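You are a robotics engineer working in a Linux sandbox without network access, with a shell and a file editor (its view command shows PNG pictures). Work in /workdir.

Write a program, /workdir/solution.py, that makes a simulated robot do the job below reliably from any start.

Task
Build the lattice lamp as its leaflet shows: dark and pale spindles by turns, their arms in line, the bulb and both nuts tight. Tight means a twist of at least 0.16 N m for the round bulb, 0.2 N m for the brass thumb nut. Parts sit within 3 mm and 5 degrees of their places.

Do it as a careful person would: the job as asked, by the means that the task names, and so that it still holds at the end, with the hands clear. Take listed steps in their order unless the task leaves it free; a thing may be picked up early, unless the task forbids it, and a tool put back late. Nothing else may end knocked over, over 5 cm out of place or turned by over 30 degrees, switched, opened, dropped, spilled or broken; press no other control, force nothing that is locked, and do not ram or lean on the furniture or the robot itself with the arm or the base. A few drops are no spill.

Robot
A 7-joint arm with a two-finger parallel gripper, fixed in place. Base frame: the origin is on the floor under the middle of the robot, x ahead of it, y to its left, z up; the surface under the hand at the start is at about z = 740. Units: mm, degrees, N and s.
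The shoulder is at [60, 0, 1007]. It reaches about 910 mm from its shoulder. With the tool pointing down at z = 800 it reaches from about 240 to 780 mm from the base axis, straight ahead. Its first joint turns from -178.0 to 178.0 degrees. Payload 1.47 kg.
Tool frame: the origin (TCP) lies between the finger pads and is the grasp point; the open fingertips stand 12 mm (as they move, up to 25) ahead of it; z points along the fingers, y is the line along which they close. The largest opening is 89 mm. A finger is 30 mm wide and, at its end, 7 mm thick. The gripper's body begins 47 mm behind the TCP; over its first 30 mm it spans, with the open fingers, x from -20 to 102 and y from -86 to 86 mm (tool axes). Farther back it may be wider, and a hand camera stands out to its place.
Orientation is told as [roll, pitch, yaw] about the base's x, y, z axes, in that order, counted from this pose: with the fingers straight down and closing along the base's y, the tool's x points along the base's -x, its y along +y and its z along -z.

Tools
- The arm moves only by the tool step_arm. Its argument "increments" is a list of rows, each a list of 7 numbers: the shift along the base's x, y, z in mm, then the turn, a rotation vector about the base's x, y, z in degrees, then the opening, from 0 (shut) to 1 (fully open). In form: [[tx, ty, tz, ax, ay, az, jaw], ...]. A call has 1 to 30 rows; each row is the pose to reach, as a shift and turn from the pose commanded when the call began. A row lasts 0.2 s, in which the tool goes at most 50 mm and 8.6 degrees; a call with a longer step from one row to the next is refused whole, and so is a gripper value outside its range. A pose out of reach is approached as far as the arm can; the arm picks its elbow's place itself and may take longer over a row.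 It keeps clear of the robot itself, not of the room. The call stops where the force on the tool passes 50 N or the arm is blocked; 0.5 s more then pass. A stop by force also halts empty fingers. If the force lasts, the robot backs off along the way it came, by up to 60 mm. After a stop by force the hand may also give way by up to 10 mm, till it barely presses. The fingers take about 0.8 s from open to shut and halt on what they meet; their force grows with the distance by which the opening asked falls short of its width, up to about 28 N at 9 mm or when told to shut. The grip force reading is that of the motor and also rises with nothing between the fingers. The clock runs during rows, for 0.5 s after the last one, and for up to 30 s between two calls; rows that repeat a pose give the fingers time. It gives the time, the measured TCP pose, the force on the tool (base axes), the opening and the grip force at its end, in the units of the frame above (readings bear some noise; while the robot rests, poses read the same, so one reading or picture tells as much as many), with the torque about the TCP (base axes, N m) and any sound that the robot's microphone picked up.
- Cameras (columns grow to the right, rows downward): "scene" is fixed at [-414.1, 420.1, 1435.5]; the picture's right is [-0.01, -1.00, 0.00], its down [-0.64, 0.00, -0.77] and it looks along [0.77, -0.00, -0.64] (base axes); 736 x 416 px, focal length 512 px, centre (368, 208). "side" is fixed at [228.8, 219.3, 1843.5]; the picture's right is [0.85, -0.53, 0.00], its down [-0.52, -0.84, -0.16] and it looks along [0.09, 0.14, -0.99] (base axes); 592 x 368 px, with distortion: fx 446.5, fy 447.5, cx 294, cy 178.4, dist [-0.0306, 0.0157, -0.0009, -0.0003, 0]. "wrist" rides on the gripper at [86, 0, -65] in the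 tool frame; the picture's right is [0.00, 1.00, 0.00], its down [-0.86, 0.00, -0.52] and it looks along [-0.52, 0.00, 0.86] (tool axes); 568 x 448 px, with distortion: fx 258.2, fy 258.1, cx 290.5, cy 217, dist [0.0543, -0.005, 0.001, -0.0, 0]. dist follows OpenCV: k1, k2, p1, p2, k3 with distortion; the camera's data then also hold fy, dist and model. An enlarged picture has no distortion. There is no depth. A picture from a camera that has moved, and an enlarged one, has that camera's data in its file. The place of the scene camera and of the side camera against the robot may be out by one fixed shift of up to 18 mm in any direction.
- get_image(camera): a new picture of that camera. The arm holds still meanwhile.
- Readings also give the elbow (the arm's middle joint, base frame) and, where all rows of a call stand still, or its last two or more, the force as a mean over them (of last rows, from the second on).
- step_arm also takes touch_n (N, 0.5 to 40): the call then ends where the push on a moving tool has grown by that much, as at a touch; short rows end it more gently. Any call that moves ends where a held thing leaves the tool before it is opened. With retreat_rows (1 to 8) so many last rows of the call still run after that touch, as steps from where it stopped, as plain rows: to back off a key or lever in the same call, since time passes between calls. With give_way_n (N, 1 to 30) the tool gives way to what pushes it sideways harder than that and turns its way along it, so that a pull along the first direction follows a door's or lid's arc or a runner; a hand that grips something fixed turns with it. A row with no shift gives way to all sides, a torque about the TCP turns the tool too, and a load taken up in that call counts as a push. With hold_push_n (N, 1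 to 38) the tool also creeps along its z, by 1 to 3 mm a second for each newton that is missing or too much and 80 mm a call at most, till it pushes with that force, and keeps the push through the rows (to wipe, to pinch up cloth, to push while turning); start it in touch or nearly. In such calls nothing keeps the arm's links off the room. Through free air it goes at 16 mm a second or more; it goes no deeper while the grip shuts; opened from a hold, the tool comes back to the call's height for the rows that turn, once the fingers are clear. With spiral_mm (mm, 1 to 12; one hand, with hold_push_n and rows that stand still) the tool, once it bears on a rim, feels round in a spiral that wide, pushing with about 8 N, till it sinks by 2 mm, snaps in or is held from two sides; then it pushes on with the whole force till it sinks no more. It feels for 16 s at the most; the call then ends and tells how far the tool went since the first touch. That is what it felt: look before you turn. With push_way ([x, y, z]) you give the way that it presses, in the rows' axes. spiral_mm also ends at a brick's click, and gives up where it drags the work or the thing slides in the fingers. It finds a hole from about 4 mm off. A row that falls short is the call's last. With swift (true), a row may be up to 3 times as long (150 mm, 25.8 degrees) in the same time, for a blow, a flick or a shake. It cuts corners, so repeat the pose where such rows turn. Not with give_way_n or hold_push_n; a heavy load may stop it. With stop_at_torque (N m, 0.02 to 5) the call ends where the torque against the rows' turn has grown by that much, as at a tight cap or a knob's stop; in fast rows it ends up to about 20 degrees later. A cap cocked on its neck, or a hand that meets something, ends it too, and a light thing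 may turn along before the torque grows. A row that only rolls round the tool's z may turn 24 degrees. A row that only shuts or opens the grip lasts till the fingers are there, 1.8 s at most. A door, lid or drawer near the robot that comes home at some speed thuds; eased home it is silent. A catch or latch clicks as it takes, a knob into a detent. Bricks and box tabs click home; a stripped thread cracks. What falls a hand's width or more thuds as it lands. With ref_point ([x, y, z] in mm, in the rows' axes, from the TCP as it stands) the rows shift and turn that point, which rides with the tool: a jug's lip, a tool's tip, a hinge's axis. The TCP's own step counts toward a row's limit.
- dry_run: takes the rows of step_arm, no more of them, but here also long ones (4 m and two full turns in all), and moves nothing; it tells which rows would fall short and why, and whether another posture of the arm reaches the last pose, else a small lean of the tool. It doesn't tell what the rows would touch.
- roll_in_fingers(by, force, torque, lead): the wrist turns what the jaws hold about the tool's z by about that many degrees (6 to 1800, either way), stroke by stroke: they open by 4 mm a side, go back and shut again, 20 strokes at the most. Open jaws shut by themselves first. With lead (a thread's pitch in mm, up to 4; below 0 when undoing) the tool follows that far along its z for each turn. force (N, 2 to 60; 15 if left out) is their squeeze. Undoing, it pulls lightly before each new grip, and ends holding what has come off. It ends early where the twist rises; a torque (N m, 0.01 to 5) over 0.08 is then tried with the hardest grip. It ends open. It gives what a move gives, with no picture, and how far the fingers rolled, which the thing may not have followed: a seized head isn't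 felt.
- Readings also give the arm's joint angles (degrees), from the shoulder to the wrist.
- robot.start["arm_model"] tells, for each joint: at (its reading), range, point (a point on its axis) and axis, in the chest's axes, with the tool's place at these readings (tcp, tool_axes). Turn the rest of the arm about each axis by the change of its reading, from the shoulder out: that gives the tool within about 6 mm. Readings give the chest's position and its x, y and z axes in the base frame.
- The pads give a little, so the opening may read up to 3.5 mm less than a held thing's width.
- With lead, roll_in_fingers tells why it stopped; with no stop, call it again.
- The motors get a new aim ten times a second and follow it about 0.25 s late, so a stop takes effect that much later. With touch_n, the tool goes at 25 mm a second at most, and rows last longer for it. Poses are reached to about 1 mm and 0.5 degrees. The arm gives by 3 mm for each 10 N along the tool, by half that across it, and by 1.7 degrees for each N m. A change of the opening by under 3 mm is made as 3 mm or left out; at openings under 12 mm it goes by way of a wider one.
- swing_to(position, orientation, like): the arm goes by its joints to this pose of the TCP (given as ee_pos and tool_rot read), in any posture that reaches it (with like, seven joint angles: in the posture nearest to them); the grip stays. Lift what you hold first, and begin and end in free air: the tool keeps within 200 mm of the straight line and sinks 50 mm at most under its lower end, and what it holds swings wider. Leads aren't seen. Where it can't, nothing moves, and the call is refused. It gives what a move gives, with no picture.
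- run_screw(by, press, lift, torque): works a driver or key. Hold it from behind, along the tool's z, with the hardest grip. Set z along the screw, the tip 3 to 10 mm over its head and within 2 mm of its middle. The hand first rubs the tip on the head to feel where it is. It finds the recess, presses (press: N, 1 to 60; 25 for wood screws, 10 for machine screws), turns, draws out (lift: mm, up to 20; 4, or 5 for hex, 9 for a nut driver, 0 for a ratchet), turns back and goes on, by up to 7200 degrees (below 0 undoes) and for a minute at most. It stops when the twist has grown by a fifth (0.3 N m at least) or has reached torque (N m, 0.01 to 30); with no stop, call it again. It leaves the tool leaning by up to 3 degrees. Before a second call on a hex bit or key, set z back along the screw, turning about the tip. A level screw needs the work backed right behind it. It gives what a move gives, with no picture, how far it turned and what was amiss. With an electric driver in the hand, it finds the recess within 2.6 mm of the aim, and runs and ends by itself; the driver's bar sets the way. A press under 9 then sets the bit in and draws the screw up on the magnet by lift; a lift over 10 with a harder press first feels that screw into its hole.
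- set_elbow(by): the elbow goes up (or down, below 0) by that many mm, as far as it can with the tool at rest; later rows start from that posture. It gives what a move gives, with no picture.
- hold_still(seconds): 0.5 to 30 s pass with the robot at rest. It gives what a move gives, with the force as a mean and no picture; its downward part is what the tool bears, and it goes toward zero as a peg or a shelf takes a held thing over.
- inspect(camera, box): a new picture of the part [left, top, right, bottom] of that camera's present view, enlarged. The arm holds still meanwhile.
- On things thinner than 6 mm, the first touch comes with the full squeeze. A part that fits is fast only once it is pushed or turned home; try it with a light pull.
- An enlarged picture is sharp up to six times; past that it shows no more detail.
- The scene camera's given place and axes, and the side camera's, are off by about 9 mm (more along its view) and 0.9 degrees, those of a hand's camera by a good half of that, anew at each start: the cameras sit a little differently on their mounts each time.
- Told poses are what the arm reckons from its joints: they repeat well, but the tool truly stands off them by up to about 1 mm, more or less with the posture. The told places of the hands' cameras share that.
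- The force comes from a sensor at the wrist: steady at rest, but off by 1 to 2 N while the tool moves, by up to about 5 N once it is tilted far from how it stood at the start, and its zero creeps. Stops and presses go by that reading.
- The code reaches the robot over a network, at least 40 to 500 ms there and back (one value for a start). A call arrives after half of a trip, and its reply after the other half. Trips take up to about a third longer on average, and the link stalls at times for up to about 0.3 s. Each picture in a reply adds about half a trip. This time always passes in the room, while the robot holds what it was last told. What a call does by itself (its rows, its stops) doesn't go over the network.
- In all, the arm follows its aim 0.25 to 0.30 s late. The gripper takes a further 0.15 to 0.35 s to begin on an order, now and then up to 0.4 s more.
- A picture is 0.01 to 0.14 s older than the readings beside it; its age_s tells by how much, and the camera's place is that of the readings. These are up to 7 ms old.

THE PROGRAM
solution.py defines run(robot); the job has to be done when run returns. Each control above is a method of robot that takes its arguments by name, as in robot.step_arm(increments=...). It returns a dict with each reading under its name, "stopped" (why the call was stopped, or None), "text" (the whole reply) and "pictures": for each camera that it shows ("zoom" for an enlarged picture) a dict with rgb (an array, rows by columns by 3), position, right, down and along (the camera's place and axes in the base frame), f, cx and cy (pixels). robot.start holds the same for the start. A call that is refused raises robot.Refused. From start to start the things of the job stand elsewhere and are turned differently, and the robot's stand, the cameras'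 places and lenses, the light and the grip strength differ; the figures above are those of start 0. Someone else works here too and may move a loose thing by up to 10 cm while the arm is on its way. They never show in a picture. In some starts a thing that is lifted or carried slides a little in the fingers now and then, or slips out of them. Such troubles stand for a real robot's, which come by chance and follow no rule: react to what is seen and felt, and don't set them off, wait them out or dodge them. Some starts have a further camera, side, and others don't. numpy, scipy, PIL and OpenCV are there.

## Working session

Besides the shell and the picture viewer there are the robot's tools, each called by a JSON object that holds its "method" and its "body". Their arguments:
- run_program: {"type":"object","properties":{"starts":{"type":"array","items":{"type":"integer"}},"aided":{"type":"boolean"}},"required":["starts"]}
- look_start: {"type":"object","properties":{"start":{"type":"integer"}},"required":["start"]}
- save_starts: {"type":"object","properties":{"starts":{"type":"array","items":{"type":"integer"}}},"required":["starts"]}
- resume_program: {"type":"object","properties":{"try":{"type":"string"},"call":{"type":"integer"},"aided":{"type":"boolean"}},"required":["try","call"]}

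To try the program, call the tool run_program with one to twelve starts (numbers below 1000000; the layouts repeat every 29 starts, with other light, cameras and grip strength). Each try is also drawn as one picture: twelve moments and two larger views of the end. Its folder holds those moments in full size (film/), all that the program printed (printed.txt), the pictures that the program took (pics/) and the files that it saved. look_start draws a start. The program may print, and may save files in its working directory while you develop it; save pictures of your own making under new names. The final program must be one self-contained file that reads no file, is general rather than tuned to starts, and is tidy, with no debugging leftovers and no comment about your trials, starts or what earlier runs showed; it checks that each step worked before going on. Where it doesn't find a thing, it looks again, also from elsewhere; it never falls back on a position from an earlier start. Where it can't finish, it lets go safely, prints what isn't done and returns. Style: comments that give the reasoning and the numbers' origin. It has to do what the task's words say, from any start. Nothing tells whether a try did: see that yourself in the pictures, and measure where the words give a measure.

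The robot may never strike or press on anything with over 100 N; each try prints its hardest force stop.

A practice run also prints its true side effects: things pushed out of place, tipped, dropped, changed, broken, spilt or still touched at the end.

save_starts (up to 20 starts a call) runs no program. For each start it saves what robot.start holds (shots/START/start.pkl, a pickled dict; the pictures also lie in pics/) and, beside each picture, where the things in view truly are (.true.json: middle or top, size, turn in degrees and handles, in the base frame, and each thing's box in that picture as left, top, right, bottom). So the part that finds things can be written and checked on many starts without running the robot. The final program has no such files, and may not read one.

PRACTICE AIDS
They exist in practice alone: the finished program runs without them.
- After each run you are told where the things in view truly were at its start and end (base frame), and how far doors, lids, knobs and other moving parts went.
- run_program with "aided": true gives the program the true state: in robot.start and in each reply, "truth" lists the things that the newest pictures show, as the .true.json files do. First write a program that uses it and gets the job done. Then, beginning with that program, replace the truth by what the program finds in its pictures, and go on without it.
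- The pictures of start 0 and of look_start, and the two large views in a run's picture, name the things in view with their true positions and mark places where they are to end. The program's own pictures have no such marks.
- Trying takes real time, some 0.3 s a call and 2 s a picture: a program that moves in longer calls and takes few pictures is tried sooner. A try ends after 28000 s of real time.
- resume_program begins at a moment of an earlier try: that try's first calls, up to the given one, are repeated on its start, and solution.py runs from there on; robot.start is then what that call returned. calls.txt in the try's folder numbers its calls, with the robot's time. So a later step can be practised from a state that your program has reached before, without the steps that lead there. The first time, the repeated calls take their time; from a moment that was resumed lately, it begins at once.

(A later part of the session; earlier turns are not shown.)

```bash
cd /workdir && ls runs | tail -8 && grep -A5 -E "^WALK|sight panel" runs/025_start{2,10}/log.txt | cut -c1-220 | head -120; cat dev/x10.py
```

```text
022_start14
022_start19
022_start2
022_start4
023_start14
024_start2
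025_start10
025_start2
runs/025_start2/log.txt:sight panel [-0.2, -0.0, -0.1, -3.6, -0.0, -0.1]
runs/025_start2/log.txt-  #153 1x[0,0,0,0,0,0,0.7] -> [410.7,-119.3,1049.4] F[0.7,0.3,0.1] T[-0.04,0.11,0.01] w64.1  
runs/025_start2/log.txt-  #154 20x[148,23.7,-48.4,-4.9,-1,143.2,0.7] -> [559.1,-94.9,1000.5] F[0.4,0.1,0.3] T[-0.01,0.06,0.01] w64.1 j[-15,6,4,104,0,70,-4] 
runs/025_start2/log.txt-  #155 1x[7.4,2.2,-2.4,-0.1,0.1,7.2,0.7] -> [566.9,-92.9,999.2] F[0.3,0,0.1] T[0,0.06,0] w64.1  
runs/025_start2/log.txt-  #156 1x[0,-0,0,0,0,-0,0.7] -> [566.6,-93.1,999] F[0.3,-0.1,0.1] T[0.02,0.05,0] w64.1  
runs/025_start2/log.txt-  #157 12x[0,0,-56,0,0,0,0.7]{'touch_n': 4.0} -> [565.9,-93.5,942.4] F[0.8,0.2,0.3] T[-0.02,0.12,0.01] w64.1 j[-15,10,5,109,-1,61,-10] 
--
runs/025_start2/log.txt:WALK to 0 force 3 off 2.5 end 0
runs/025_start2/log.txt-    above 159 f0.0 l-3.6 (0.79) F[0.7, 0.2, 0.2]
runs/025_start2/log.txt-    pressed z4.4 162 f0.2 l-3.6 (0.77) F[0.4, 0.1, 0.8]
runs/025_start2/log.txt-    walked 165 f0.5 l-1.3 (0.81) F[0.5, 0.2, 0.7]
runs/025_start2/log.txt-    lifted 168 f0.5 l-3.4 (0.79) F[0.5, 0.0, -0.1]
runs/025_start2/log.txt-    later 171 f0.4 l-3.4 (0.80) F[0.5, 0.1, 0.0]
--
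runs/025_start2/log.txt:sight panel [-0.4, -0.2, 0.1, -3.6, -0.1, -0.0]
runs/025_start2/log.txt-  #185 1x[0,0,0,0,0,0,0.7] -> [410.7,-119.5,1049.3] F[0.7,0.3,0.4] T[-0.03,0.1,0] w64.1  
runs/025_start2/log.txt-  #186 20x[147.7,23.5,-48.2,-4.9,-1.2,143.1,0.7] -> [559.1,-96,1000.8] F[0.6,0.2,0.2] T[-0.02,0.09,0] w64.1 j[-15,6,5,104,0,70,-4] 
runs/025_start2/log.txt-  #187 1x[7.4,2.2,-2.4,-0.1,0.1,7.2,0.7] -> [565.9,-93.5,998.9] F[0.6,0,0.3] T[0.01,0.09,0] w64.1  
runs/025_start2/log.txt-  #188 12x[0,0,-56,0,0,0,0.7]{'touch_n': 4.0} -> [566.3,-93.9,942.8] F[0.5,0.2,0.4] T[-0.01,0.06,0] w64.1 j[-15,10,5,109,-1,62,-10] 
runs/025_start2/log.txt-  #191 22x[-0.2,0.1,-13.1,0,-0.2,0.1,0.7]{'touch_n': 3} -> [565.9,-94,933.6] F[0.3,0.2,1.3] T[0.03,0.08,0.02] w64.1 j[-15,10,5,110,-1,60,-10] stopped in row 20: TOUCH; the commanded pose now lies 
--
runs/025_start2/log.txt:WALK to 0 force 3 off 2.5 end 0
runs/025_start2/log.txt-    above 190 f0.0 l-3.6 (0.81) F[0.5, 0.2, 0.3]
runs/025_start2/log.txt-    pressed z4.0 193 f0.2 l-3.6 (0.77) F[0.2, 0.3, 0.9]
runs/025_start2/log.txt-    walked 196 f0.3 l-0.8 (0.85) F[0.4, 0.1, 0.5]
runs/025_start2/log.txt-    lifted 199 f-0.1 l-3.6 (0.83) F[0.6, 0.2, 0.2]
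runs/025_start2/log.txt-    later 202 f-0.2 l-3.6 (0.85) F[0.5, 0.3, 0.1]
--
runs/025_start2/log.txt:sight panel [-0.1, -0.2, 0.1, -3.6, -0.1, -0.0]
runs/025_start2/log.txt-  #216 1x[0,0,0,0,0,0,0.7] -> [410.4,-119.3,1049.3] F[0.6,0.3,0.2] T[-0.05,0.09,0] w64.1  
runs/025_start2/log.txt-  #217 20x[148.1,22.1,-48.3,-4.7,-1,143.3,0.7] -> [558.9,-96.8,1000.7] F[0.5,0.1,0] T[-0.01,0.07,0] w64.1 j[-20,6,10,104,-1,70,-4] 
runs/025_start2/log.txt-  #218 1x[7.4,2.1,-2.4,-0.1,0.1,7.2,0.7] -> [565.7,-95.3,999.1] F[0.6,0.4,0.1] T[-0.05,0.09,0] w64.1  
runs/025_start2/log.txt-  #219 12x[0,0,-56,0,0,0,0.7]{'touch_n': 4.0} -> [565.9,-95.3,942.3] F[0.7,0.3,0.3] T[-0.04,0.11,0.01] w64.1 j[-20,10,10,109,-2,62,-10] 
runs/025_start2/log.txt-  #222 22x[-0,0,-13.1,0.1,-0.1,-0,0.7]{'touch_n': 6} -> [566.7,-95.4,933.6] F[0.5,0.3,1.4] T[0.01,0.17,0.02] w64.1 j[-20,11,10,110,-2,60,-10] stopped in row 22: TOUCH; the commanded pose now lies 
--
runs/025_start2/log.txt:WALK to 0 force 6 off 4.0 end 0
runs/025_start2/log.txt-    above 221 f-0.2 l-3.6 (0.80) F[0.6, 0.3, 0.2]
runs/025_start2/log.txt-    pressed z4.0 224 f-0.2 l-3.8 (0.79) F[0.4, 0.5, 1.3]
runs/025_start2/log.txt-    walked 227 f0.3 l-0.6 (0.84) F[0.4, 0.4, 0.9]
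runs/025_start2/log.txt-    lifted 230 f0.1 l-3.6 (0.83) F[0.8, 0.2, 0.1]
runs/025_start2/log.txt-    later 233 f0.1 l-3.6 (0.81) F[0.9, 0.3, 0.2]
--
runs/025_start2/log.txt:sight panel [0.4, -0.3, -0.3, -3.6, -0.0, -0.1]
runs/025_start2/log.txt-  #247 1x[0,0,0,0,0,0,0.7] -> [411.1,-118.8,1049.3] F[0.7,0.4,0.4] T[-0.06,0.12,0] w64.1  
runs/025_start2/log.txt-  #248 20x[148.2,21.5,-48.6,-5,-1.3,143.3,0.7] -> [558.8,-97.5,1000.3] F[0.8,0.2,0.5] T[-0.03,0.12,0.01] w64.1 j[-31,7,21,104,-2,70,-3] 
runs/025_start2/log.txt-  #249 1x[7.4,2.1,-2.4,-0.1,0.1,7.2,0.7] -> [566.1,-94.8,998.1] F[0.7,0.3,0.4] T[-0.03,0.1,0] w64.1  
runs/025_start2/log.txt-  #250 12x[0,0,-56,0,0,0,0.7]{'touch_n': 4.0} -> [566.2,-95.5,941.9] F[0.8,0.3,0.5] T[-0.04,0.12,0.01] w64.1 j[-30,10,21,109,-4,61,-8] 
runs/025_start2/log.txt-  #253 22x[0.3,0.1,-13.1,-0,-0,-0,0.7]{'touch_n': 6} -> [566.6,-95.5,933.4] F[0,0.6,1.5] T[-0.02,0.12,0.02] w64.1 j[-30,11,21,110,-4,60,-8] stopped in row 22: TOUCH; the commanded pose now lies on
--
runs/025_start2/log.txt:WALK to 0 force 6 off 4.0 end 0
runs/025_start2/log.txt-    above 252 f0.0 l-3.5 (0.79) F[0.7, 0.2, 0.5]
runs/025_start2/log.txt-    pressed z4.3 255 f0.0 l-3.7 (0.77) F[0.3, 0.3, 2.0]
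runs/025_start2/log.txt-    walked 258 f0.2 l-0.1 (0.82) F[0.2, 0.2, 2.9]
runs/025_start2/log.txt-    lifted 261 f0.2 l-3.5 (0.85) F[0.6, 0.2, 0.2]
runs/025_start2/log.txt-    later 264 f0.1 l-3.5 (0.84) F[0.5, 0.2, 0.2]
--
runs/025_start2/log.txt:sight panel [0.4, 0.2, -0.2, -3.5, -0.0, -0.0]
runs/025_start2/log.txt-  #278 1x[0,0,0,0,0,0,0.7] -> [411,-119.5,1049.2] F[0.6,0.4,0.3] T[-0.06,0.1,0] w64.1  
runs/025_start2/log.txt-  #279 20x[148.1,22.4,-48.4,-5,-1.3,143.1,0.7] -> [558.5,-96.4,1000.3] F[0.6,0.3,0.5] T[-0.05,0.09,0.01] w64.1 j[-34,7,24,104,-3,70,-2] 
runs/025_start2/log.txt-  #280 1x[7.4,2.1,-2.4,-0.1,0.1,7.2,0.7] -> [566.2,-94.9,998.7] F[0.7,0.3,0.3] T[-0.03,0.1,0] w64.1  
runs/025_start2/log.txt-  #281 12x[0,-0,-56,0,0,0,0.7]{'touch_n': 4.0} -> [566.2,-95.4,941.9] F[0.6,0.5,0.5] T[-0.07,0.1,0] w64.1 j[-33,11,24,109,-5,61,-8] 
runs/025_start2/log.txt-  #284 22x[0.1,0.1,-13,-0.1,0,-0,0.7]{'touch_n': 3} -> [566.2,-95.4,933.7] F[0.5,0.2,1.2] T[0.01,0.08,0.01] w64.1 j[-33,12,24,110,-5,60,-7] stopped in row 19: TOUCH; the commanded pose now lies on
--
runs/025_start2/log.txt:WALK to 0 force 3 off 4.0 end 0
runs/025_start2/log.txt-    above 283 f0.2 l-3.5 (0.81) F[0.6, 0.4, 0.6]
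runs/025_start2/log.txt-    pressed z4.4 286 f0.2 l-3.5 (0.77) F[0.5, 0.2, 0.8]
runs/025_start2/log.txt-    walked 289 f-0.1 l-3.6 (0.84) F[0.8, 0.2, 0.3]
runs/025_start2/log.txt-    lifted 292 f0.1 l-3.5 (0.84) F[0.7, 0.3, 0.2]
runs/025_start2/log.txt-    later 295 f-0.2 l-3.6 (0.85) F[0.6, 0.2, 0.2]
--
runs/025_start2/log.txt:sight panel [0.3, -0.1, 0.1, -3.6, -0.1, -0.1]
runs/025_start2/log.txt-  #310 1x[0,0,0,0,0,0,0.7] -> [410.4,-119.5,1049.7] F[0.5,0.2,0.4] T[-0.02,0.09,0] w64.1  
runs/025_start2/log.txt-  #311 20x[148.6,22.3,-48.6,-4.9,-1.2,143.1,0.7] -> [559.8,-96.9,1000.9] F[0.4,0.4,0.4] T[-0.06,0.06,0.01] w64.1 j[-27,7,17,104,-2,70,-3] 
runs/025_start2/log.txt-  #312 1x[7.4,2.1,-2.4,-0.1,0.1,7.2,0.7] -> [567,-94.9,998.5] F[0.6,0.2,0.5] T[-0.02,0.1,-0.01] w64.1  
runs/025_start2/log.txt-  #313 12x[0,0,-56,0,0,0,0.7]{'touch_n': 4.0} -> [566.5,-95.3,941.9] F[0.6,0.1,0.3] T[-0.01,0.1,0] w64.1 j[-27,10,17,109,-3,61,-9] 
runs/025_start2/log.txt-  #316 22x[-0.1,-0.1,-13,-0.1,-0,-0,0.7]{'touch_n': 3} -> [566.6,-95.3,933.6] F[0.4,0.1,1.6] T[0.03,0.11,0.01] w64.1 j[-27,11,17,110,-3,60,-9] stopped in row 20: TOUCH; the commanded pose now lies
--
runs/025_start2/log.txt:WALK to 0 force 3 off 4.0 end 0
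runs/025_start2/log.txt-    above 315 f0.1 l-3.5 (0.81) F[0.6, 0.1, 0.6]
runs/025_start2/log.txt-    pressed z4.1 318 f-0.1 l-3.6 (0.76) F[0.6, 0.3, 1.2]
runs/025_start2/log.txt-    walked 321 f-0.1 l0.2 (0.82) F[0.7, 0.1, 0.7]
runs/025_start2/log.txt-    lifted 324 f0.1 l-3.6 (0.83) F[0.8, 0.3, 0.5]
runs/025_start2/log.txt-    later 327 f0.0 l-3.5 (0.85) F[0.8, 0.3, 0.3]
--
runs/025_start2/log.txt:sight panel [0.5, -0.1, -0.2, -3.6, -0.0, -0.0]
runs/025_start2/log.txt-judge 341 panel True 0.84/951 [0.4, 4.5, -0.3, -3.6, -0.0, -0.0] 
runs/025_start2/log.txt-CHECKPOINT 341 end t 691.7
runs/025_start2/log.txt-  #342 1x[0,-0,31,0,0,0,1] -> [410.7,-119.6,1079.7] F[0.5,0.3,0.3] T[-0.04,0.08,-0.01] w88.7  
runs/025_start2/log.txt-PRINT undone []
--
runs/025_start10/log.txt:sight panel [-0.3, -0.3, 0.6, -3.5, 0.1, -0.0]
runs/025_start10/log.txt-  #155 1x[0,0,0,0,0,0,0.7] -> [623.9,206.6,1049.4] F[0.3,0.2,-0.1] T[-0.03,0.05,0] w64.0  
runs/025_start10/log.txt-  #156 14x[-16.9,152.6,-50.2,-0.6,-4.3,102.6,0.7] -> [606.6,360,1000] F[0.5,0,0.1] T[0,0.07,0] w64.0 j[24,42,18,53,-12,87,-4] 
runs/025_start10/log.txt-  #157 12x[0,-0,-56,0,0,0,0.7]{'touch_n': 4.0} -> [606.6,359.5,943.1] F[0.2,-0.1,0.1] T[0.01,0.03,0.01] w64.0 j[21,41,20,64,-13,77,-3] 
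runs/025_start10/log.txt-  #160 22x[0.1,-0,-13,-0.1,-0.1,0.1,0.7]{'touch_n': 3} -> [607.2,359.7,935.2] F[0,0.3,1] T[-0.09,0.01,0.01] w64.0 j[21,41,20,65,-13,76,-3] stopped in row 19: TOUCH; the commanded pose now lies on
runs/025_start10/log.txt-  #163 10x[-5.8,7,0,0,0,0,0.7] -> [601.9,367.1,935.1] F[0.8,0.3,1.1] T[-0.05,0.06,0.01] w64.0 j[22,41,20,66,-13,75,-2] 
--
runs/025_start10/log.txt:WALK to 0 force 3 off 2.5 end 1
runs/025_start10/log.txt-    above 159 f-0.8 l-3.8 (0.82) F[0.1, 0.2, 0.2]
runs/025_start10/log.txt-    pressed z4.7 162 f-0.6 l-3.8 (0.79) F[0.2, 0.2, 0.6]
runs/025_start10/log.txt-    walked 165 f-0.7 l-3.8 (0.79) F[0.5, 0.3, 0.1]
runs/025_start10/log.txt-    lifted 168 f-0.8 l-3.9 (0.79) F[0.3, 0.0, -0.4]
runs/025_start10/log.txt-    later 171 f-0.7 l-3.8 (0.79) F[0.3, 0.2, -0.2]
--
runs/025_start10/log.txt:sight panel [-0.2, -0.2, 0.4, -3.5, 0.1, -0.1]
runs/025_start10/log.txt-  #186 1x[0,0,0,0,0,0,0.7] -> [624.3,207.3,1050] F[0.5,0,-0.3] T[0.02,0.08,0.02] w64.0  
runs/025_start10/log.txt-  #187 14x[-17,152.4,-50.6,-0.7,-4.5,102.5,0.7] -> [606.9,360,999.7] F[0.3,0,0] T[0.02,0.07,0] w64.0 j[20,43,25,53,-17,87,-2] 
runs/025_start10/log.txt-  #188 12x[0,-0,-56,0,0,0,0.7]{'touch_n': 4.0} -> [607.2,359.7,943.5] F[0.6,-0.4,-0.2] T[0.07,0.1,0] w64.0 j[18,42,25,64,-17,77,-1] 
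runs/025_start10/log.txt-  #191 23x[-0,-0.1,-13.3,0,0,-0,0.7]{'touch_n': 3} -> [606.9,359.7,935] F[0.5,0,1.1] T[-0.03,0.06,0] w64.0 j[18,42,25,65,-17,76,-1] stopped in row 21: TOUCH; the commanded pose now lies on the ro
runs/025_start10/log.txt-  #194 9x[-5.8,6.9,0,0,0,0,0.7] -> [600.9,366.1,935.4] F[0.5,-0.5,1.1] T[0.01,0.09,-0.01] w64.0 j[19,42,25,66,-17,76,0] 
--
runs/025_start10/log.txt:WALK to 0 force 3 off 2.5 end 1
runs/025_start10/log.txt-    above 190 f-0.7 l-3.8 (0.82) F[0.5, -0.1, -0.1]
runs/025_start10/log.txt-    pressed z4.6 193 f-0.8 l-3.7 (0.81) F[0.4, -0.6, 0.9]
runs/025_start10/log.txt-    walked 196 f-0.7 l-0.3 (0.79) F[0.8, -0.5, 0.7]
runs/025_start10/log.txt-    lifted 199 f-0.5 l-3.7 (0.82) F[0.8, -0.2, -0.2]
runs/025_start10/log.txt-    later 202 f-0.5 l-3.7 (0.82) F[0.8, -0.3, 0.2]
--
runs/025_start10/log.txt:sight panel [-0.1, 0.0, 0.6, -3.4, 0.1, -0.2]
runs/025_start10/log.txt-  #215 1x[0,0,0,0,0,0,0.7] -> [624.1,207.1,1049.7] F[0.5,0,-0.2] T[0,0.08,0.01] w64.0  
def edge(w,place,tag):
    goal=w.goal(place)[1]; v=w.arm.zoom(apply(goal,[[90,0,20],[90,0,149],[60,0,149]]),14.); O=[t for t in w.table.things if t.kind!='panel']
    T=[Thing('panel',goal@shift(w.px)@turn('x',l)) for l in (-3.5,-2.5,-1.5,-.7,0,.7,1.5,2.5,3.5)]
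    for t in T: fit(t,[v],O,doubt([.3,.6,.3,1.,.05,.2],goal@shift(z=75)),(1.,.7,.4,.3))
    t=max(T,key=lambda t:evidence(t,[v],O)); s=match(t,[v],O); flush(); r=show(inverse(goal)@t.pose)
    return f'{tag} {v.n} f{r[1]} l{r[3]} ({s[0]:.2f}) F{(w.arm.force).round(1).tolist()}'
def walk(w,place,panel,to,force,off):
    arm,opening,height=w.arm,64.,149.5
    step=height*panel.pose[:3,2]*[1,1,0]; upright=shift(*panel.pose[:3,3])@turn('z',bearing(w.table.plinth.pose[:3,0])); back=upright[:3,1]
    tools=[shift(*step)@upright@hand_pose((x,-off-opening/2,height+fingertip(opening)),h) for x,h in ((70.,0.),(-70.,180.))]
    k=w.planner.easiest([shift(z=65.)@t for t in tools],opening); tool=tools[k]
    arm.set_opening(opening); w.travel(shift(z=65.)@tool); arm.glide(shift(z=9.)@tool,5.,touch_n=4.)
    out=[edge(w,place,'above')]
    z=w.press(shift(z=-4.)@tool,.6,force); out+=[edge(w,place,f'pressed z{z:.1f}')]
    arm.glide(shift(*(-step+to*back))@arm.aim,1.); out+=[edge(w,place,'walked')]
    arm.glide(shift(z=6.)@arm.aim,1.5); out+=[edge(w,place,'lifted')]
    w.robot.hold_still(seconds=20); out+=[edge(w,place,'later')]
    log(f'WALK to {to} force {force} off {off} end {k}\n    '+'\n    '.join(out))
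def right_panel(w,place):
    for to,force,off in [(0,3,2.5),(0,3,2.5),(0,6,4.),(0,6,4.),(0,3,4.),(0,3,4.)]:
        views=w.study(apply(w.goal(place)[1],SHAPES['panel'].centre),130.,3); panel=w.sight(place,views); w.px=(inverse(w.goal(place)[1])@panel.pose)[0,3]
        if panel.lean<1.2:
            walk(w,place,panel,9.,force,off)
            views=w.study(apply(w.goal(place)[1],SHAPES['panel'].centre),130.,3); panel=w.sight(place,views)
        walk(w,place,panel,to,force,off)
    return w.study(apply(w.goal(place)[1],SHAPES['panel'].centre),130.,3)
Builder.right_panel=right_panel
Builder.line_up_arms=lambda w:None
CK=None
ONLY=None
PATIENCE=3
def run(robot):
    w=begin(robot,CK)
    try:
        if not CK: w.survey()
        w.read_leaflet()
        if ONLY: w.places=[p for p in w.places if any(k in p.name for k in ONLY)]
        w.build(); checkpoint(w,'end'); w.empty_hand()
    except Exception as e:
        log('FAIL',repr(e),[f'{f.name}:{f.lineno}' for f in traceback.extract_tb(e.__traceback__) if f.name!='new']); checkpoint(w,'fail')
        side(w,w.arm.pose[:3,3],70)
    print('undone',[p.name for p in w.undone()])
    side(w,w.table.plinth.centre,140)
```

```bash
cd /workdir && wc -l src/*.py && cat src/80_build.py
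```

```text
   230 src/10_shapes.py
   100 src/20_models.py
   290 src/30_vision.py
   339 src/40_search.py
   107 src/45_grips.py
   176 src/50_arm.py
   185 src/60_plan.py
   341 src/70_work.py
   358 src/80_build.py
  2126 total


# ---------------------------------------------------------------------------
# Building the lamp.
# ---------------------------------------------------------------------------
# A place gives a part's pose in the plinth's frame, the heights over it at which the part meets a hole
# or rod, and the pose against it in which the hand's work on the part ends.
Place = collections.namedtuple('Place', 'name kind pose entries before', defaults=((), np.eye(4)))
THREADS = {'bulb': (2.8, .16), 'nut': (1.25, .2)}       # lead, and the twist that the task asks for
PATIENCE = 7        # hitches at one place
MIDDLE_RAIL = shift(0, ROW, BAR_TOP + POST_LENGTH)


class Builder(Worker):
    """Works through the leaflet."""

    def __init__(self, robot):
        super().__init__(robot)
        self.places = []
        self.tight = set()      # the names of the places whose thread was felt to be tight

    def read_leaflet(self):
        """The leaflet's steps in their order."""
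        def away(x):
            return np.linalg.norm((apply(self.table.plinth.pose, [x, ROW, 0]) - self.arm.shoulder)[:2])

        # The hand leans away from the rods and toward the robot, so outer and far spindles go first.
        holes = sorted(range(-2, 3), key=lambda k: (abs(k) < 2, -away(k * PITCH)))
        rods = (('left', -ROD_X), ('right', ROD_X))
        places = [Place('bulb', 'bulb', shift(0, SOCKET_Y, 56.4), (SOCKET_TOP - 64.4,), shift(z=8.))]
        for level, rail_name, floor, colours in (('lower', 'middle rail', BAR_TOP, ('dark', 'pale')),
                                                 ('upper', 'top rail', MIDDLE_RAIL[2, 3] + 20, ('pale', 'dark'))):
            places += [Place(f'{level} {side} post', 'post', shift(x, ROW, floor), (ROD_TOP - floor,)) for side, x in rods]
            places += [Place(f'{level} spindle {k + 3}', colours[k % 2] + ' spindle',
                             shift(k * PITCH, ROW, floor - TENON), (TENON,)) for k in holes]
            places.append(Place(rail_name, rail_name, shift(0, ROW, floor + POST_LENGTH),
                                (ROD_TOP - floor - POST_LENGTH, TENON)))
        places += [Place(f'{side} nut', 'nut', shift(x, ROW, 202.), (), shift(z=7.)) for side, x in rods]
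        # The finger behind the top rail needs the panel leaning back, so it is let go 6 mm over the slot's floor.
        self.places = places + [Place('panel', 'panel', shift(0, SLOT_Y, SLOT_FLOOR), (SLOT_TOP - SLOT_FLOOR - 6.,),
                                      shift(z=10.) @ turn('x', -3.) @ shift(z=-4.))]

    def undone(self):
        return [place for place in self.places if all(thing.place != place.name for thing in self.table.things)]

    def layer(self, place):
        """The posts and spindles that stand free when this place's turn has come."""
        before = itertools.takewhile(lambda other: other is not place, self.places)
        return list(itertools.takewhile(lambda other: other.name.startswith(('lower', 'upper')), list(before)[::-1]))

    def goal(self, place):
        """What carries the place, and the part's pose there."""
        plinth = self.table.plinth
        if place.name.startswith('upper spindle'):
            rail = self.table.all('middle rail')[0]
            return rail, twin(rail.kind, rail.pose, plinth.pose) @ inverse(MIDDLE_RAIL) @ place.pose
        return plinth, plinth.pose @ place.pose

    @staticmethod
    def hover(place):
        """The height over its goal at which a part is looked at: clear of its neighbours' arms, or of the rod."""
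        return max(place.entries, default=0.) + (28. if 'spindle' in place.kind else 14.)

    def plan(self, place, things):
        """The best plan for getting one of the things into the place; any that lie on the plinth go first."""
        base, goal = self.goal(place)
        plans = [self.planner.plan(thing, goal @ place.before, base, self.hover(place)) for thing in things]
        plans = [plan for plan in plans if np.isfinite(plan.cost)]
        if not plans:
            raise Hitch('no grip has room', things[0].centre) if things else Hitch('no such part is to be seen')
        return min(plans, key=lambda plan: (not self.table.over_plinth(plan.thing.centre), plan.cost))

    def fetch(self, place):
        """Take a part for the place, planning anew on what a close look shows."""
        arm, table = self.arm, self.table
        for panel in table.loose('panel') if place.kind == 'panel' else ():
            views = self.study(panel.centre, 130., 3)
            fit(panel, views, table.others(panel), FREE, (8., 6., 4., 3., 2.))
            table.find_lean(panel, views)
            self.confirm(panel, views)
        plan = self.plan(place, table.loose(place.kind))
        for _ in range(3):
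            tool = plan.source @ plan.grip.tool
            arm.set_opening(plan.grip.gap + 3.)
            self.travel(shift(z=60) @ tool)
            view = self.look(plan.thing)
            plan = self.plan(place, [plan.thing])
            if arm.steps(tool, plan.source @ plan.grip.tool, 15., 12.) < 1 and plan.grip.gap < arm.opening + 1.:
                self.take(plan, view)
                return plan
        raise Hitch('the looks do not agree')

    def slot_in(self, goal):
        """The slot is barely longer than the panel, so one corner goes in first and is drawn to the slot's end."""
        arm = self.arm

        def at(along, height, tilt=3.):
            corner = goal @ shift(90.)
            return (shift(z=height) @ corner @ shift(along, across) @ turn('y', tilt) @ inverse(corner)
                    @ goal @ inverse(self.in_hand))

        def resisted(tool, mm):
            self.press(tool, mm, 4.)
            arm.rest()
            return abs((arm.torque - torque) @ tool[:3, 1]) > .12 or arm.force[2] - force[2] > 2.

        # The slot's mouth lies 11 mm over the goal and takes the panel from 1.6 mm off; the stops at its ends reach to 7.
        for across in (0., 2., -2., 4., -4.):
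            self.check(arm.glide(at(-7., 15.), 6.))
            arm.rest()
            force, torque = arm.force, arm.torque
            if not resisted(at(-7., 1.5), 1.5):
                break
            self.check(arm.glide(at(-7., 15.), 6.))
        else:
            raise Hitch('the panel does not go in')
        for along in np.arange(-4., 8., 1.2):
            if resisted(at(along, 1.5), 1.5):
                break
        if resisted(at(along - 1., 0., 0.), 1.5) and resisted(at(along - 2., 0., 0.), 1.5):
            raise Hitch('an end of the panel is caught')

    def put_panel(self, place, plan):
        """The panel can't be laid aside, so after a miss it is squared up on the table and brought anew."""
        for attempt in range(4):
            if attempt or not plan.final:
                self.change_grip(grips('panel')[0])
            base, goal = self.goal(place)
            goal = self.planner.rate(Relief(self.table.others(self.held)), 'panel', goal @ place.before, [self.grip], 30.)[1][0]
            try:
                return self.slot_in(self.carry(plan._replace(base=base, goal=goal), self.hover(place)))
            except Hitch as hitch:
                if not self.held or attempt == 3:
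                    raise
                print(f'{place.name}: {hitch}')
                self.rise()

    def centre_nut(self, goal):
        """Set the nut on the rod's tip, and follow the tip's push until it sits centred."""
        for _ in range(4):
            push = self.lower(goal, ())
            if np.linalg.norm(push[:2]) < 2.:
                return
            goal = shift(*.6 * unit(push[:2])) @ goal
            self.check(self.arm.glide(shift(z=3.) @ self.arm.pose, 2.))
        self.lower(goal, ())

    def start_thread(self):
        """The fingers roll about the tool's axis, so a part that has slid is turned till its thread holds, and taken anew."""
        arm, axis = self.arm, shift(*self.held.pose[:3, 3])
        self.check(arm.glide(axis @ turn('z', -45.) @ inverse(axis) @ arm.aim, 12.))
        arm.set_opening(self.grip.gap)
        self.in_hand = inverse(self.grip.tool)
        self.check(arm.glide(axis @ turn('z', bearing(self.held.pose[:3, 0])) @ self.grip.tool, 6.))

    def tighten(self, place):
        """Screw the part in the fingers down until the wrist feels the twist, with some to spare."""
        if self.held and self.arm.steps(self.in_hand, inverse(self.grip.tool), 2.5, 1.5) > 1:
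            self.start_thread()
        lead, twist_asked = THREADS[place.kind]
        spare = 1.4
        for _ in range(int(10. / lead) + 3):        # the threads are 8 mm long
            stopped = self.arm.command('roll_in_fingers', by=360, force=15, torque=spare * twist_asked, lead=lead)
            if 'rose to the torque' in (stopped or ''):
                self.tight.add(place.name)
                break
            if 'nothing' in (stopped or ''):
                break
            spare = 1.15 if stopped else spare

    def walk_upright(self, panel):
        """One fingertip bears on the panel's top edge and takes it along; the other passes in front of the lattice."""
        arm, opening, height = self.arm, 64., 2 * panel.shape.centre[2]
        step = height * panel.pose[:3, 2] * [1, 1, 0]
        upright = shift(*panel.pose[:3, 3]) @ turn('z', bearing(self.table.plinth.pose[:3, 0]))
        # Between the crest and a nut, with the edge 2.5 mm behind the rear finger's pad.
        tools = [shift(*step) @ upright @ hand_pose((x, -2.5 - opening / 2, height + fingertip(opening)), heading)
                 for x in (70., -70.) for heading in (0., 180.)]
        tool = tools[self.planner.easiest([shift(z=65.) @ tool for tool in tools], opening)]
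        arm.set_opening(opening)
        self.travel(shift(z=65.) @ tool)
        self.check(arm.glide(shift(z=9.) @ tool, 5., touch_n=4.))
        self.press(shift(z=-4.) @ tool, .6, 3.)
        self.check(arm.glide(shift(*-step) @ arm.aim, 1.))
        arm.rest()
        self.check(arm.glide(shift(z=6.) @ arm.aim, 1.5))

    def right_panel(self, place):
        """The slot lets the panel lean so far that its middle is 4.7 mm off; stood upright, it stays so."""
        for attempt in range(4):
            views = self.study(apply(self.goal(place)[1], SHAPES['panel'].centre), 130., 3)
            panel = self.sight(place, views)
            if not panel or panel.lean < 1.5 or attempt == 3:
                return views
            self.walk_upright(panel)

    def push_flat(self, spindle):
        """Square a spindle between the rails by a light push of the shut fingertips on the flat of its block."""
        arm = self.arm
        arm.set_opening(0.)
        # The hand leans away from the rail; its leading corner lies 16 mm aside and 2 mm behind the tips.
        options = [(side[:3, 1], side @ hand_pose((0, 8.75, 40.), 90. * np.sign(tilt), tilt)
                    @ shift(16. * np.sign(tilt), 0, 2. - fingertip(0.)))
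                   for side in (spindle.pose, spindle.pose @ turn('z', 180.)) for tilt in (30., 40., 50., -40., -50.)]
        outward, tool = options[self.planner.easiest([shift(*16. * way) @ pose for way, pose in options], 2.)]
        self.travel(shift(*16. * outward) @ tool)
        self.check(arm.glide(shift(*5. * outward) @ tool, 3., touch_n=3.))
        self.press(shift(*-5. * outward) @ tool, .5, 3.)
        self.check(arm.glide(shift(*16. * outward) @ tool, 3.))

    def line_up_arms(self):
        """A spindle between the rails may turn by some degrees while the nuts are tightened."""
        table = self.table
        for _ in range(3):
            views, askew = self.study(apply(table.plinth.pose, MIDDLE_RAIL[:3, 3] + 10. * UP), 110., 4), []
            table.refit(table.plinth, views, LEVEL)
            for spindle in table.all('dark spindle') + table.all('pale spindle'):
                seen, others = Thing(spindle.kind, spindle.pose), table.others(spindle)
                best_of(seen, [seen.pose @ turn('z', yaw) for yaw in range(-24, 25, 4)], np.zeros((1, 3)), views, others, 1.)
                fit(seen, views, others, doubt([1., 1., .5, .5, .5, 5.]), (1.2, .7, .5, .4, .3))
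                askew += [spindle] * bool(angle_between(seen.pose[:3, 0], spindle.pose[:3, 0]) > 2.8)
            if not askew:
                return
            for spindle in askew:
                self.push_flat(spindle)

    def install(self, place):
        """Get a part into the place and see that it sits there."""
        goal = self.goal(place)[1]
        started = [thing for thing in self.table.loose(place.kind)
                   if place.kind in THREADS and np.linalg.norm((thing.pose - goal)[:2, 3]) < 4.]
        if started:
            plan = self.plan(place, started)
            tool, self.grip = shift(z=(plan.thing.pose - plan.goal)[2, 3]) @ plan.goal @ plan.grip.tool, plan.grip
            self.arm.set_opening(plan.grip.gap)
            self.travel(shift(z=20.) @ tool)
            self.check(self.arm.glide(tool, 5., touch_n=6.))
        else:
            for _ in range(3):
                plan = self.fetch(place)
                if plan.final or place.kind == 'panel':
                    break
                self.stand(plan)
            else:
                raise Hitch('the part cannot be brought to a grip that fits')
            if place.kind == 'panel':
                self.put_panel(place, plan)
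            elif place.kind == 'nut':
                self.deliver(plan, self.hover(place), self.centre_nut)
            else:
                self.deliver(plan, self.hover(place), lambda goal: self.lower(goal, place.entries))
        if place.kind in THREADS:
            self.tighten(place)
        plan.thing.pose = self.goal(place)[1]
        self.release(plan.thing.pose)
        views = self.right_panel(place) if place.kind == 'panel' else [self.picture(plan.thing, 10.)]
        if not self.judge(place, views):
            raise Hitch('the part is not seen to sit right')

    def sight(self, place, views):
        """The part at or near the place as the pictures show it, if they show one."""
        table, goal = self.table, self.goal(place)[1]
        thing = Thing(place.kind, goal)
        table.things = [other for other in table.things
                        if other.kind != thing.kind or np.linalg.norm(other.centre - thing.centre) > 20.]
        if place.kind == 'panel':
            table.find_lean(thing, views)
        else:
            best_of(thing, [goal], np.arange(0., 11., 1.5)[:, None] * UP, views, table.things, 1.)
            if 'spindle' in thing.kind:
                table.find_arms(thing, views)
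            spreads = [.3, .3, 3., .1, .1, .1] if place.kind in THREADS else [1.5, 1.5, 1.5, 1.5, 1.5, 5.]
            fit(thing, views, table.things, doubt(spreads))
        if match(thing, views, table.things)[0] < .5:
            return None
        table.things.append(thing)
        return thing

    def judge(self, place, views):
        """Tell whether a part sits right at the place; one that only sits near it counts as loose."""
        thing, goal = self.sight(place, views), self.goal(place)[1]
        if not thing:
            return False
        # Within the task's 3 mm and 5 degrees, less what the pictures may be out by.  The panel is
        # judged at its foot, as taking it out again would not cure a lean.
        mark, most = (np.zeros(3), 4.6) if place.kind == 'panel' else (thing.shape.centre, 3.2)
        seen = twin(thing.kind, thing.pose, goal)
        off = np.linalg.norm(apply(seen, mark) - apply(goal, mark))
        turned = angle_between(seen[:3, 0], goal[:3, 0]) if len(symmetries(thing.kind)) < 24 else 0.
        if off < 2.6 and max(turned, angle_between(seen[:3, 2], UP)) < most:
            if place.kind not in THREADS or place.name in self.tight:
                thing.place, thing.pose = place.name, goal
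        return bool(thing.place)

    def check_layer(self, rail):
        """Before a rail shuts them in, see that the posts and spindles still sit right."""
        views = self.study(apply(self.table.plinth.pose @ rail.pose, [0, 0, -25.]), 130., 2)
        if not all([self.judge(place, views) for place in self.layer(rail)]):
            raise Hitch('a part under it does not sit right')

    def recover(self, place, spot):
        """After a hitch: get clear with an empty hand, and see how things stand where it happened."""
        table = self.table
        self.empty_hand()
        at_lamp = table.over_plinth(spot, 60.)
        views = self.study(spot + 60. * at_lamp * UP, 170., 5)
        if at_lamp:
            table.follow_plinth(views)
            for other in self.layer(place) + [place]:
                self.judge(other, views)
        table.review(views, spot, 140.)     # things are moved by 100 mm at most
        self.search(PARTS)

    def empty_hand(self):
        if self.held:
            self.set_down()
        if not self.arm.jaw:
            self.arm.set_opening(self.arm.opening + 12.)
        self.rise()

    def build(self):
        """Work through the places; after a hitch, put things in order and go on from the first one undone."""
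        hitches = collections.Counter()
        upset = spot = None
        while self.undone() and max(hitches.values(), default=0) < PATIENCE:
            place = upset or self.undone()[0]
            try:
                if upset:
                    self.recover(place, spot)
                else:
                    if 'rail' in place.kind:
                        self.check_layer(place)
                    elif place.kind == 'panel' and hitches[place.name] < 3:
                        self.line_up_arms()
                    self.install(place)
                upset = None
            except (Hitch, self.robot.Refused) as hitch:
                print(f'{place.name}: {hitch}')
                hitches[place.name] += 1
                upset, spot = place, getattr(hitch, 'spot', None)
                spot = np.r_[(self.arm.pose[:3, 3] if spot is None else spot)[:2], TABLE + 20.]


def run(robot):
    builder = Builder(robot)
    try:
        builder.survey()
        builder.read_leaflet()
        builder.build()
        builder.empty_hand()
    except (Hitch, robot.Refused) as hitch:
        print(f'stopped: {hitch}')
    if not builder.places:
        print('nothing is built')
    elif builder.undone():
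        print('not done: ' + ', '.join(place.name for place in builder.undone()))
    else:
        print('the lamp is built')
```

```bash
cd /workdir && for s in 2 10; do echo == $s; grep -A5 -E "^WALK" runs/025_start$s/log.txt | cut -c1-100; done | grep -v '^--' | tail -75; grep -E "sight panel" runs/025_start10/log.txt
```

```text
    lifted 168 f0.5 l-3.4 (0.79) F[0.5, 0.0, -0.1]
    later 171 f0.4 l-3.4 (0.80) F[0.5, 0.1, 0.0]
WALK to 0 force 3 off 2.5 end 0
    above 190 f0.0 l-3.6 (0.81) F[0.5, 0.2, 0.3]
    pressed z4.0 193 f0.2 l-3.6 (0.77) F[0.2, 0.3, 0.9]
    walked 196 f0.3 l-0.8 (0.85) F[0.4, 0.1, 0.5]
    lifted 199 f-0.1 l-3.6 (0.83) F[0.6, 0.2, 0.2]
    later 202 f-0.2 l-3.6 (0.85) F[0.5, 0.3, 0.1]
WALK to 0 force 6 off 4.0 end 0
    above 221 f-0.2 l-3.6 (0.80) F[0.6, 0.3, 0.2]
    pressed z4.0 224 f-0.2 l-3.8 (0.79) F[0.4, 0.5, 1.3]
    walked 227 f0.3 l-0.6 (0.84) F[0.4, 0.4, 0.9]
    lifted 230 f0.1 l-3.6 (0.83) F[0.8, 0.2, 0.1]
    later 233 f0.1 l-3.6 (0.81) F[0.9, 0.3, 0.2]
WALK to 0 force 6 off 4.0 end 0
    above 252 f0.0 l-3.5 (0.79) F[0.7, 0.2, 0.5]
    pressed z4.3 255 f0.0 l-3.7 (0.77) F[0.3, 0.3, 2.0]
    walked 258 f0.2 l-0.1 (0.82) F[0.2, 0.2, 2.9]
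    lifted 261 f0.2 l-3.5 (0.85) F[0.6, 0.2, 0.2]
    later 264 f0.1 l-3.5 (0.84) F[0.5, 0.2, 0.2]
WALK to 0 force 3 off 4.0 end 0
    above 283 f0.2 l-3.5 (0.81) F[0.6, 0.4, 0.6]
    pressed z4.4 286 f0.2 l-3.5 (0.77) F[0.5, 0.2, 0.8]
    walked 289 f-0.1 l-3.6 (0.84) F[0.8, 0.2, 0.3]
    lifted 292 f0.1 l-3.5 (0.84) F[0.7, 0.3, 0.2]
    later 295 f-0.2 l-3.6 (0.85) F[0.6, 0.2, 0.2]
WALK to 0 force 3 off 4.0 end 0
    above 315 f0.1 l-3.5 (0.81) F[0.6, 0.1, 0.6]
    pressed z4.1 318 f-0.1 l-3.6 (0.76) F[0.6, 0.3, 1.2]
    walked 321 f-0.1 l0.2 (0.82) F[0.7, 0.1, 0.7]
    lifted 324 f0.1 l-3.6 (0.83) F[0.8, 0.3, 0.5]
    later 327 f0.0 l-3.5 (0.85) F[0.8, 0.3, 0.3]
== 10
WALK to 0 force 3 off 2.5 end 1
    above 159 f-0.8 l-3.8 (0.82) F[0.1, 0.2, 0.2]
    pressed z4.7 162 f-0.6 l-3.8 (0.79) F[0.2, 0.2, 0.6]
    walked 165 f-0.7 l-3.8 (0.79) F[0.5, 0.3, 0.1]
    lifted 168 f-0.8 l-3.9 (0.79) F[0.3, 0.0, -0.4]
    later 171 f-0.7 l-3.8 (0.79) F[0.3, 0.2, -0.2]
WALK to 0 force 3 off 2.5 end 1
    above 190 f-0.7 l-3.8 (0.82) F[0.5, -0.1, -0.1]
    pressed z4.6 193 f-0.8 l-3.7 (0.81) F[0.4, -0.6, 0.9]
    walked 196 f-0.7 l-0.3 (0.79) F[0.8, -0.5, 0.7]
    lifted 199 f-0.5 l-3.7 (0.82) F[0.8, -0.2, -0.2]
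    later 202 f-0.5 l-3.7 (0.82) F[0.8, -0.3, 0.2]
WALK to 0 force 6 off 4.0 end 1
    above 219 f-0.7 l-3.8 (0.82) F[0.7, 0.4, 0.0]
    pressed z3.6 222 f-0.7 l-2.6 (0.77) F[0.5, -1.0, 4.3]
    walked 225 f-0.4 l1.3 (0.75) F[0.7, -0.1, 3.8]
    lifted 228 f-0.2 l3.3 (0.83) F[0.5, -0.2, -0.1]
    later 231 f-0.2 l3.2 (0.82) F[0.8, 0.0, 0.1]
WALK to 0 force 6 off 4.0 end 1
    above 249 f-0.2 l3.2 (0.83) F[0.8, 0.0, 0.4]
    pressed z3.4 252 f0.1 l3.3 (0.81) F[1.0, 0.1, 5.2]
    walked 255 f-0.3 l1.4 (0.76) F[0.2, -0.1, 4.1]
    lifted 258 f-0.3 l0.0 (0.80) F[0.5, -0.2, 0.2]
    later 261 f-0.4 l-0.4 (0.80) F[0.3, 0.1, 0.0]
WALK to 9.0 force 3 off 4.0 end 1
    above 279 f-0.2 l-0.2 (0.85) F[0.6, 0.1, 0.1]
    pressed z4.6 282 f-0.4 l-0.2 (0.77) F[0.7, 0.1, 0.9]
    walked 285 f-0.5 l-3.8 (0.80) F[0.7, 0.3, 0.0]
    lifted 288 f-0.8 l-3.8 (0.81) F[0.4, 0.3, -0.1]
    later 291 f-0.6 l-3.8 (0.80) F[0.1, 0.1, 0.1]
WALK to 0 force 3 off 4.0 end 1
    above 309 f-0.6 l-3.8 (0.82) F[0.4, 0.2, 0.0]
    pressed z4.4 312 f-0.7 l-3.8 (0.78) F[0.2, 0.0, 0.8]
    walked 315 f-0.9 l-1.3 (0.81) F[0.4, -0.1, 0.8]
    lifted 318 f-0.4 l-3.8 (0.83) F[0.5, 0.2, -0.3]
    later 321 f-0.4 l-3.8 (0.83) F[0.5, 0.2, -0.2]
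WALK to 0 force 3 off 4.0 end 1
    above 338 f-0.8 l-3.9 (0.81) F[0.6, 0.2, 0.1]
    pressed z4.6 341 f-0.8 l-3.8 (0.80) F[0.4, -0.1, 0.5]
    walked 344 f-0.7 l-3.9 (0.78) F[0.7, 0.0, 0.0]
    lifted 347 f-0.9 l-3.9 (0.81) F[0.9, 0.3, 0.0]
    later 350 f-0.9 l-3.9 (0.80) F[0.8, -0.2, -0.1]
sight panel [-0.3, -0.3, 0.6, -3.5, 0.1, -0.0]
sight panel [-0.2, -0.2, 0.4, -3.5, 0.1, -0.1]
sight panel [-0.1, 0.0, 0.6, -3.4, 0.1, -0.2]
sight panel [-0.1, 1.0, 0.7, 3.9, 0.0, -0.1]
sight panel [-0.1, 0.7, 0.6, 0.2, 0.1, -0.2]
sight panel [-0.4, -0.1, 0.7, -3.4, 0.1, -0.1]
sight panel [-0.5, -0.0, 0.5, -3.4, 0.1, 0.0]
sight panel [-0.6, 0.1, 0.7, -3.4, 0.1, -0.1]
```

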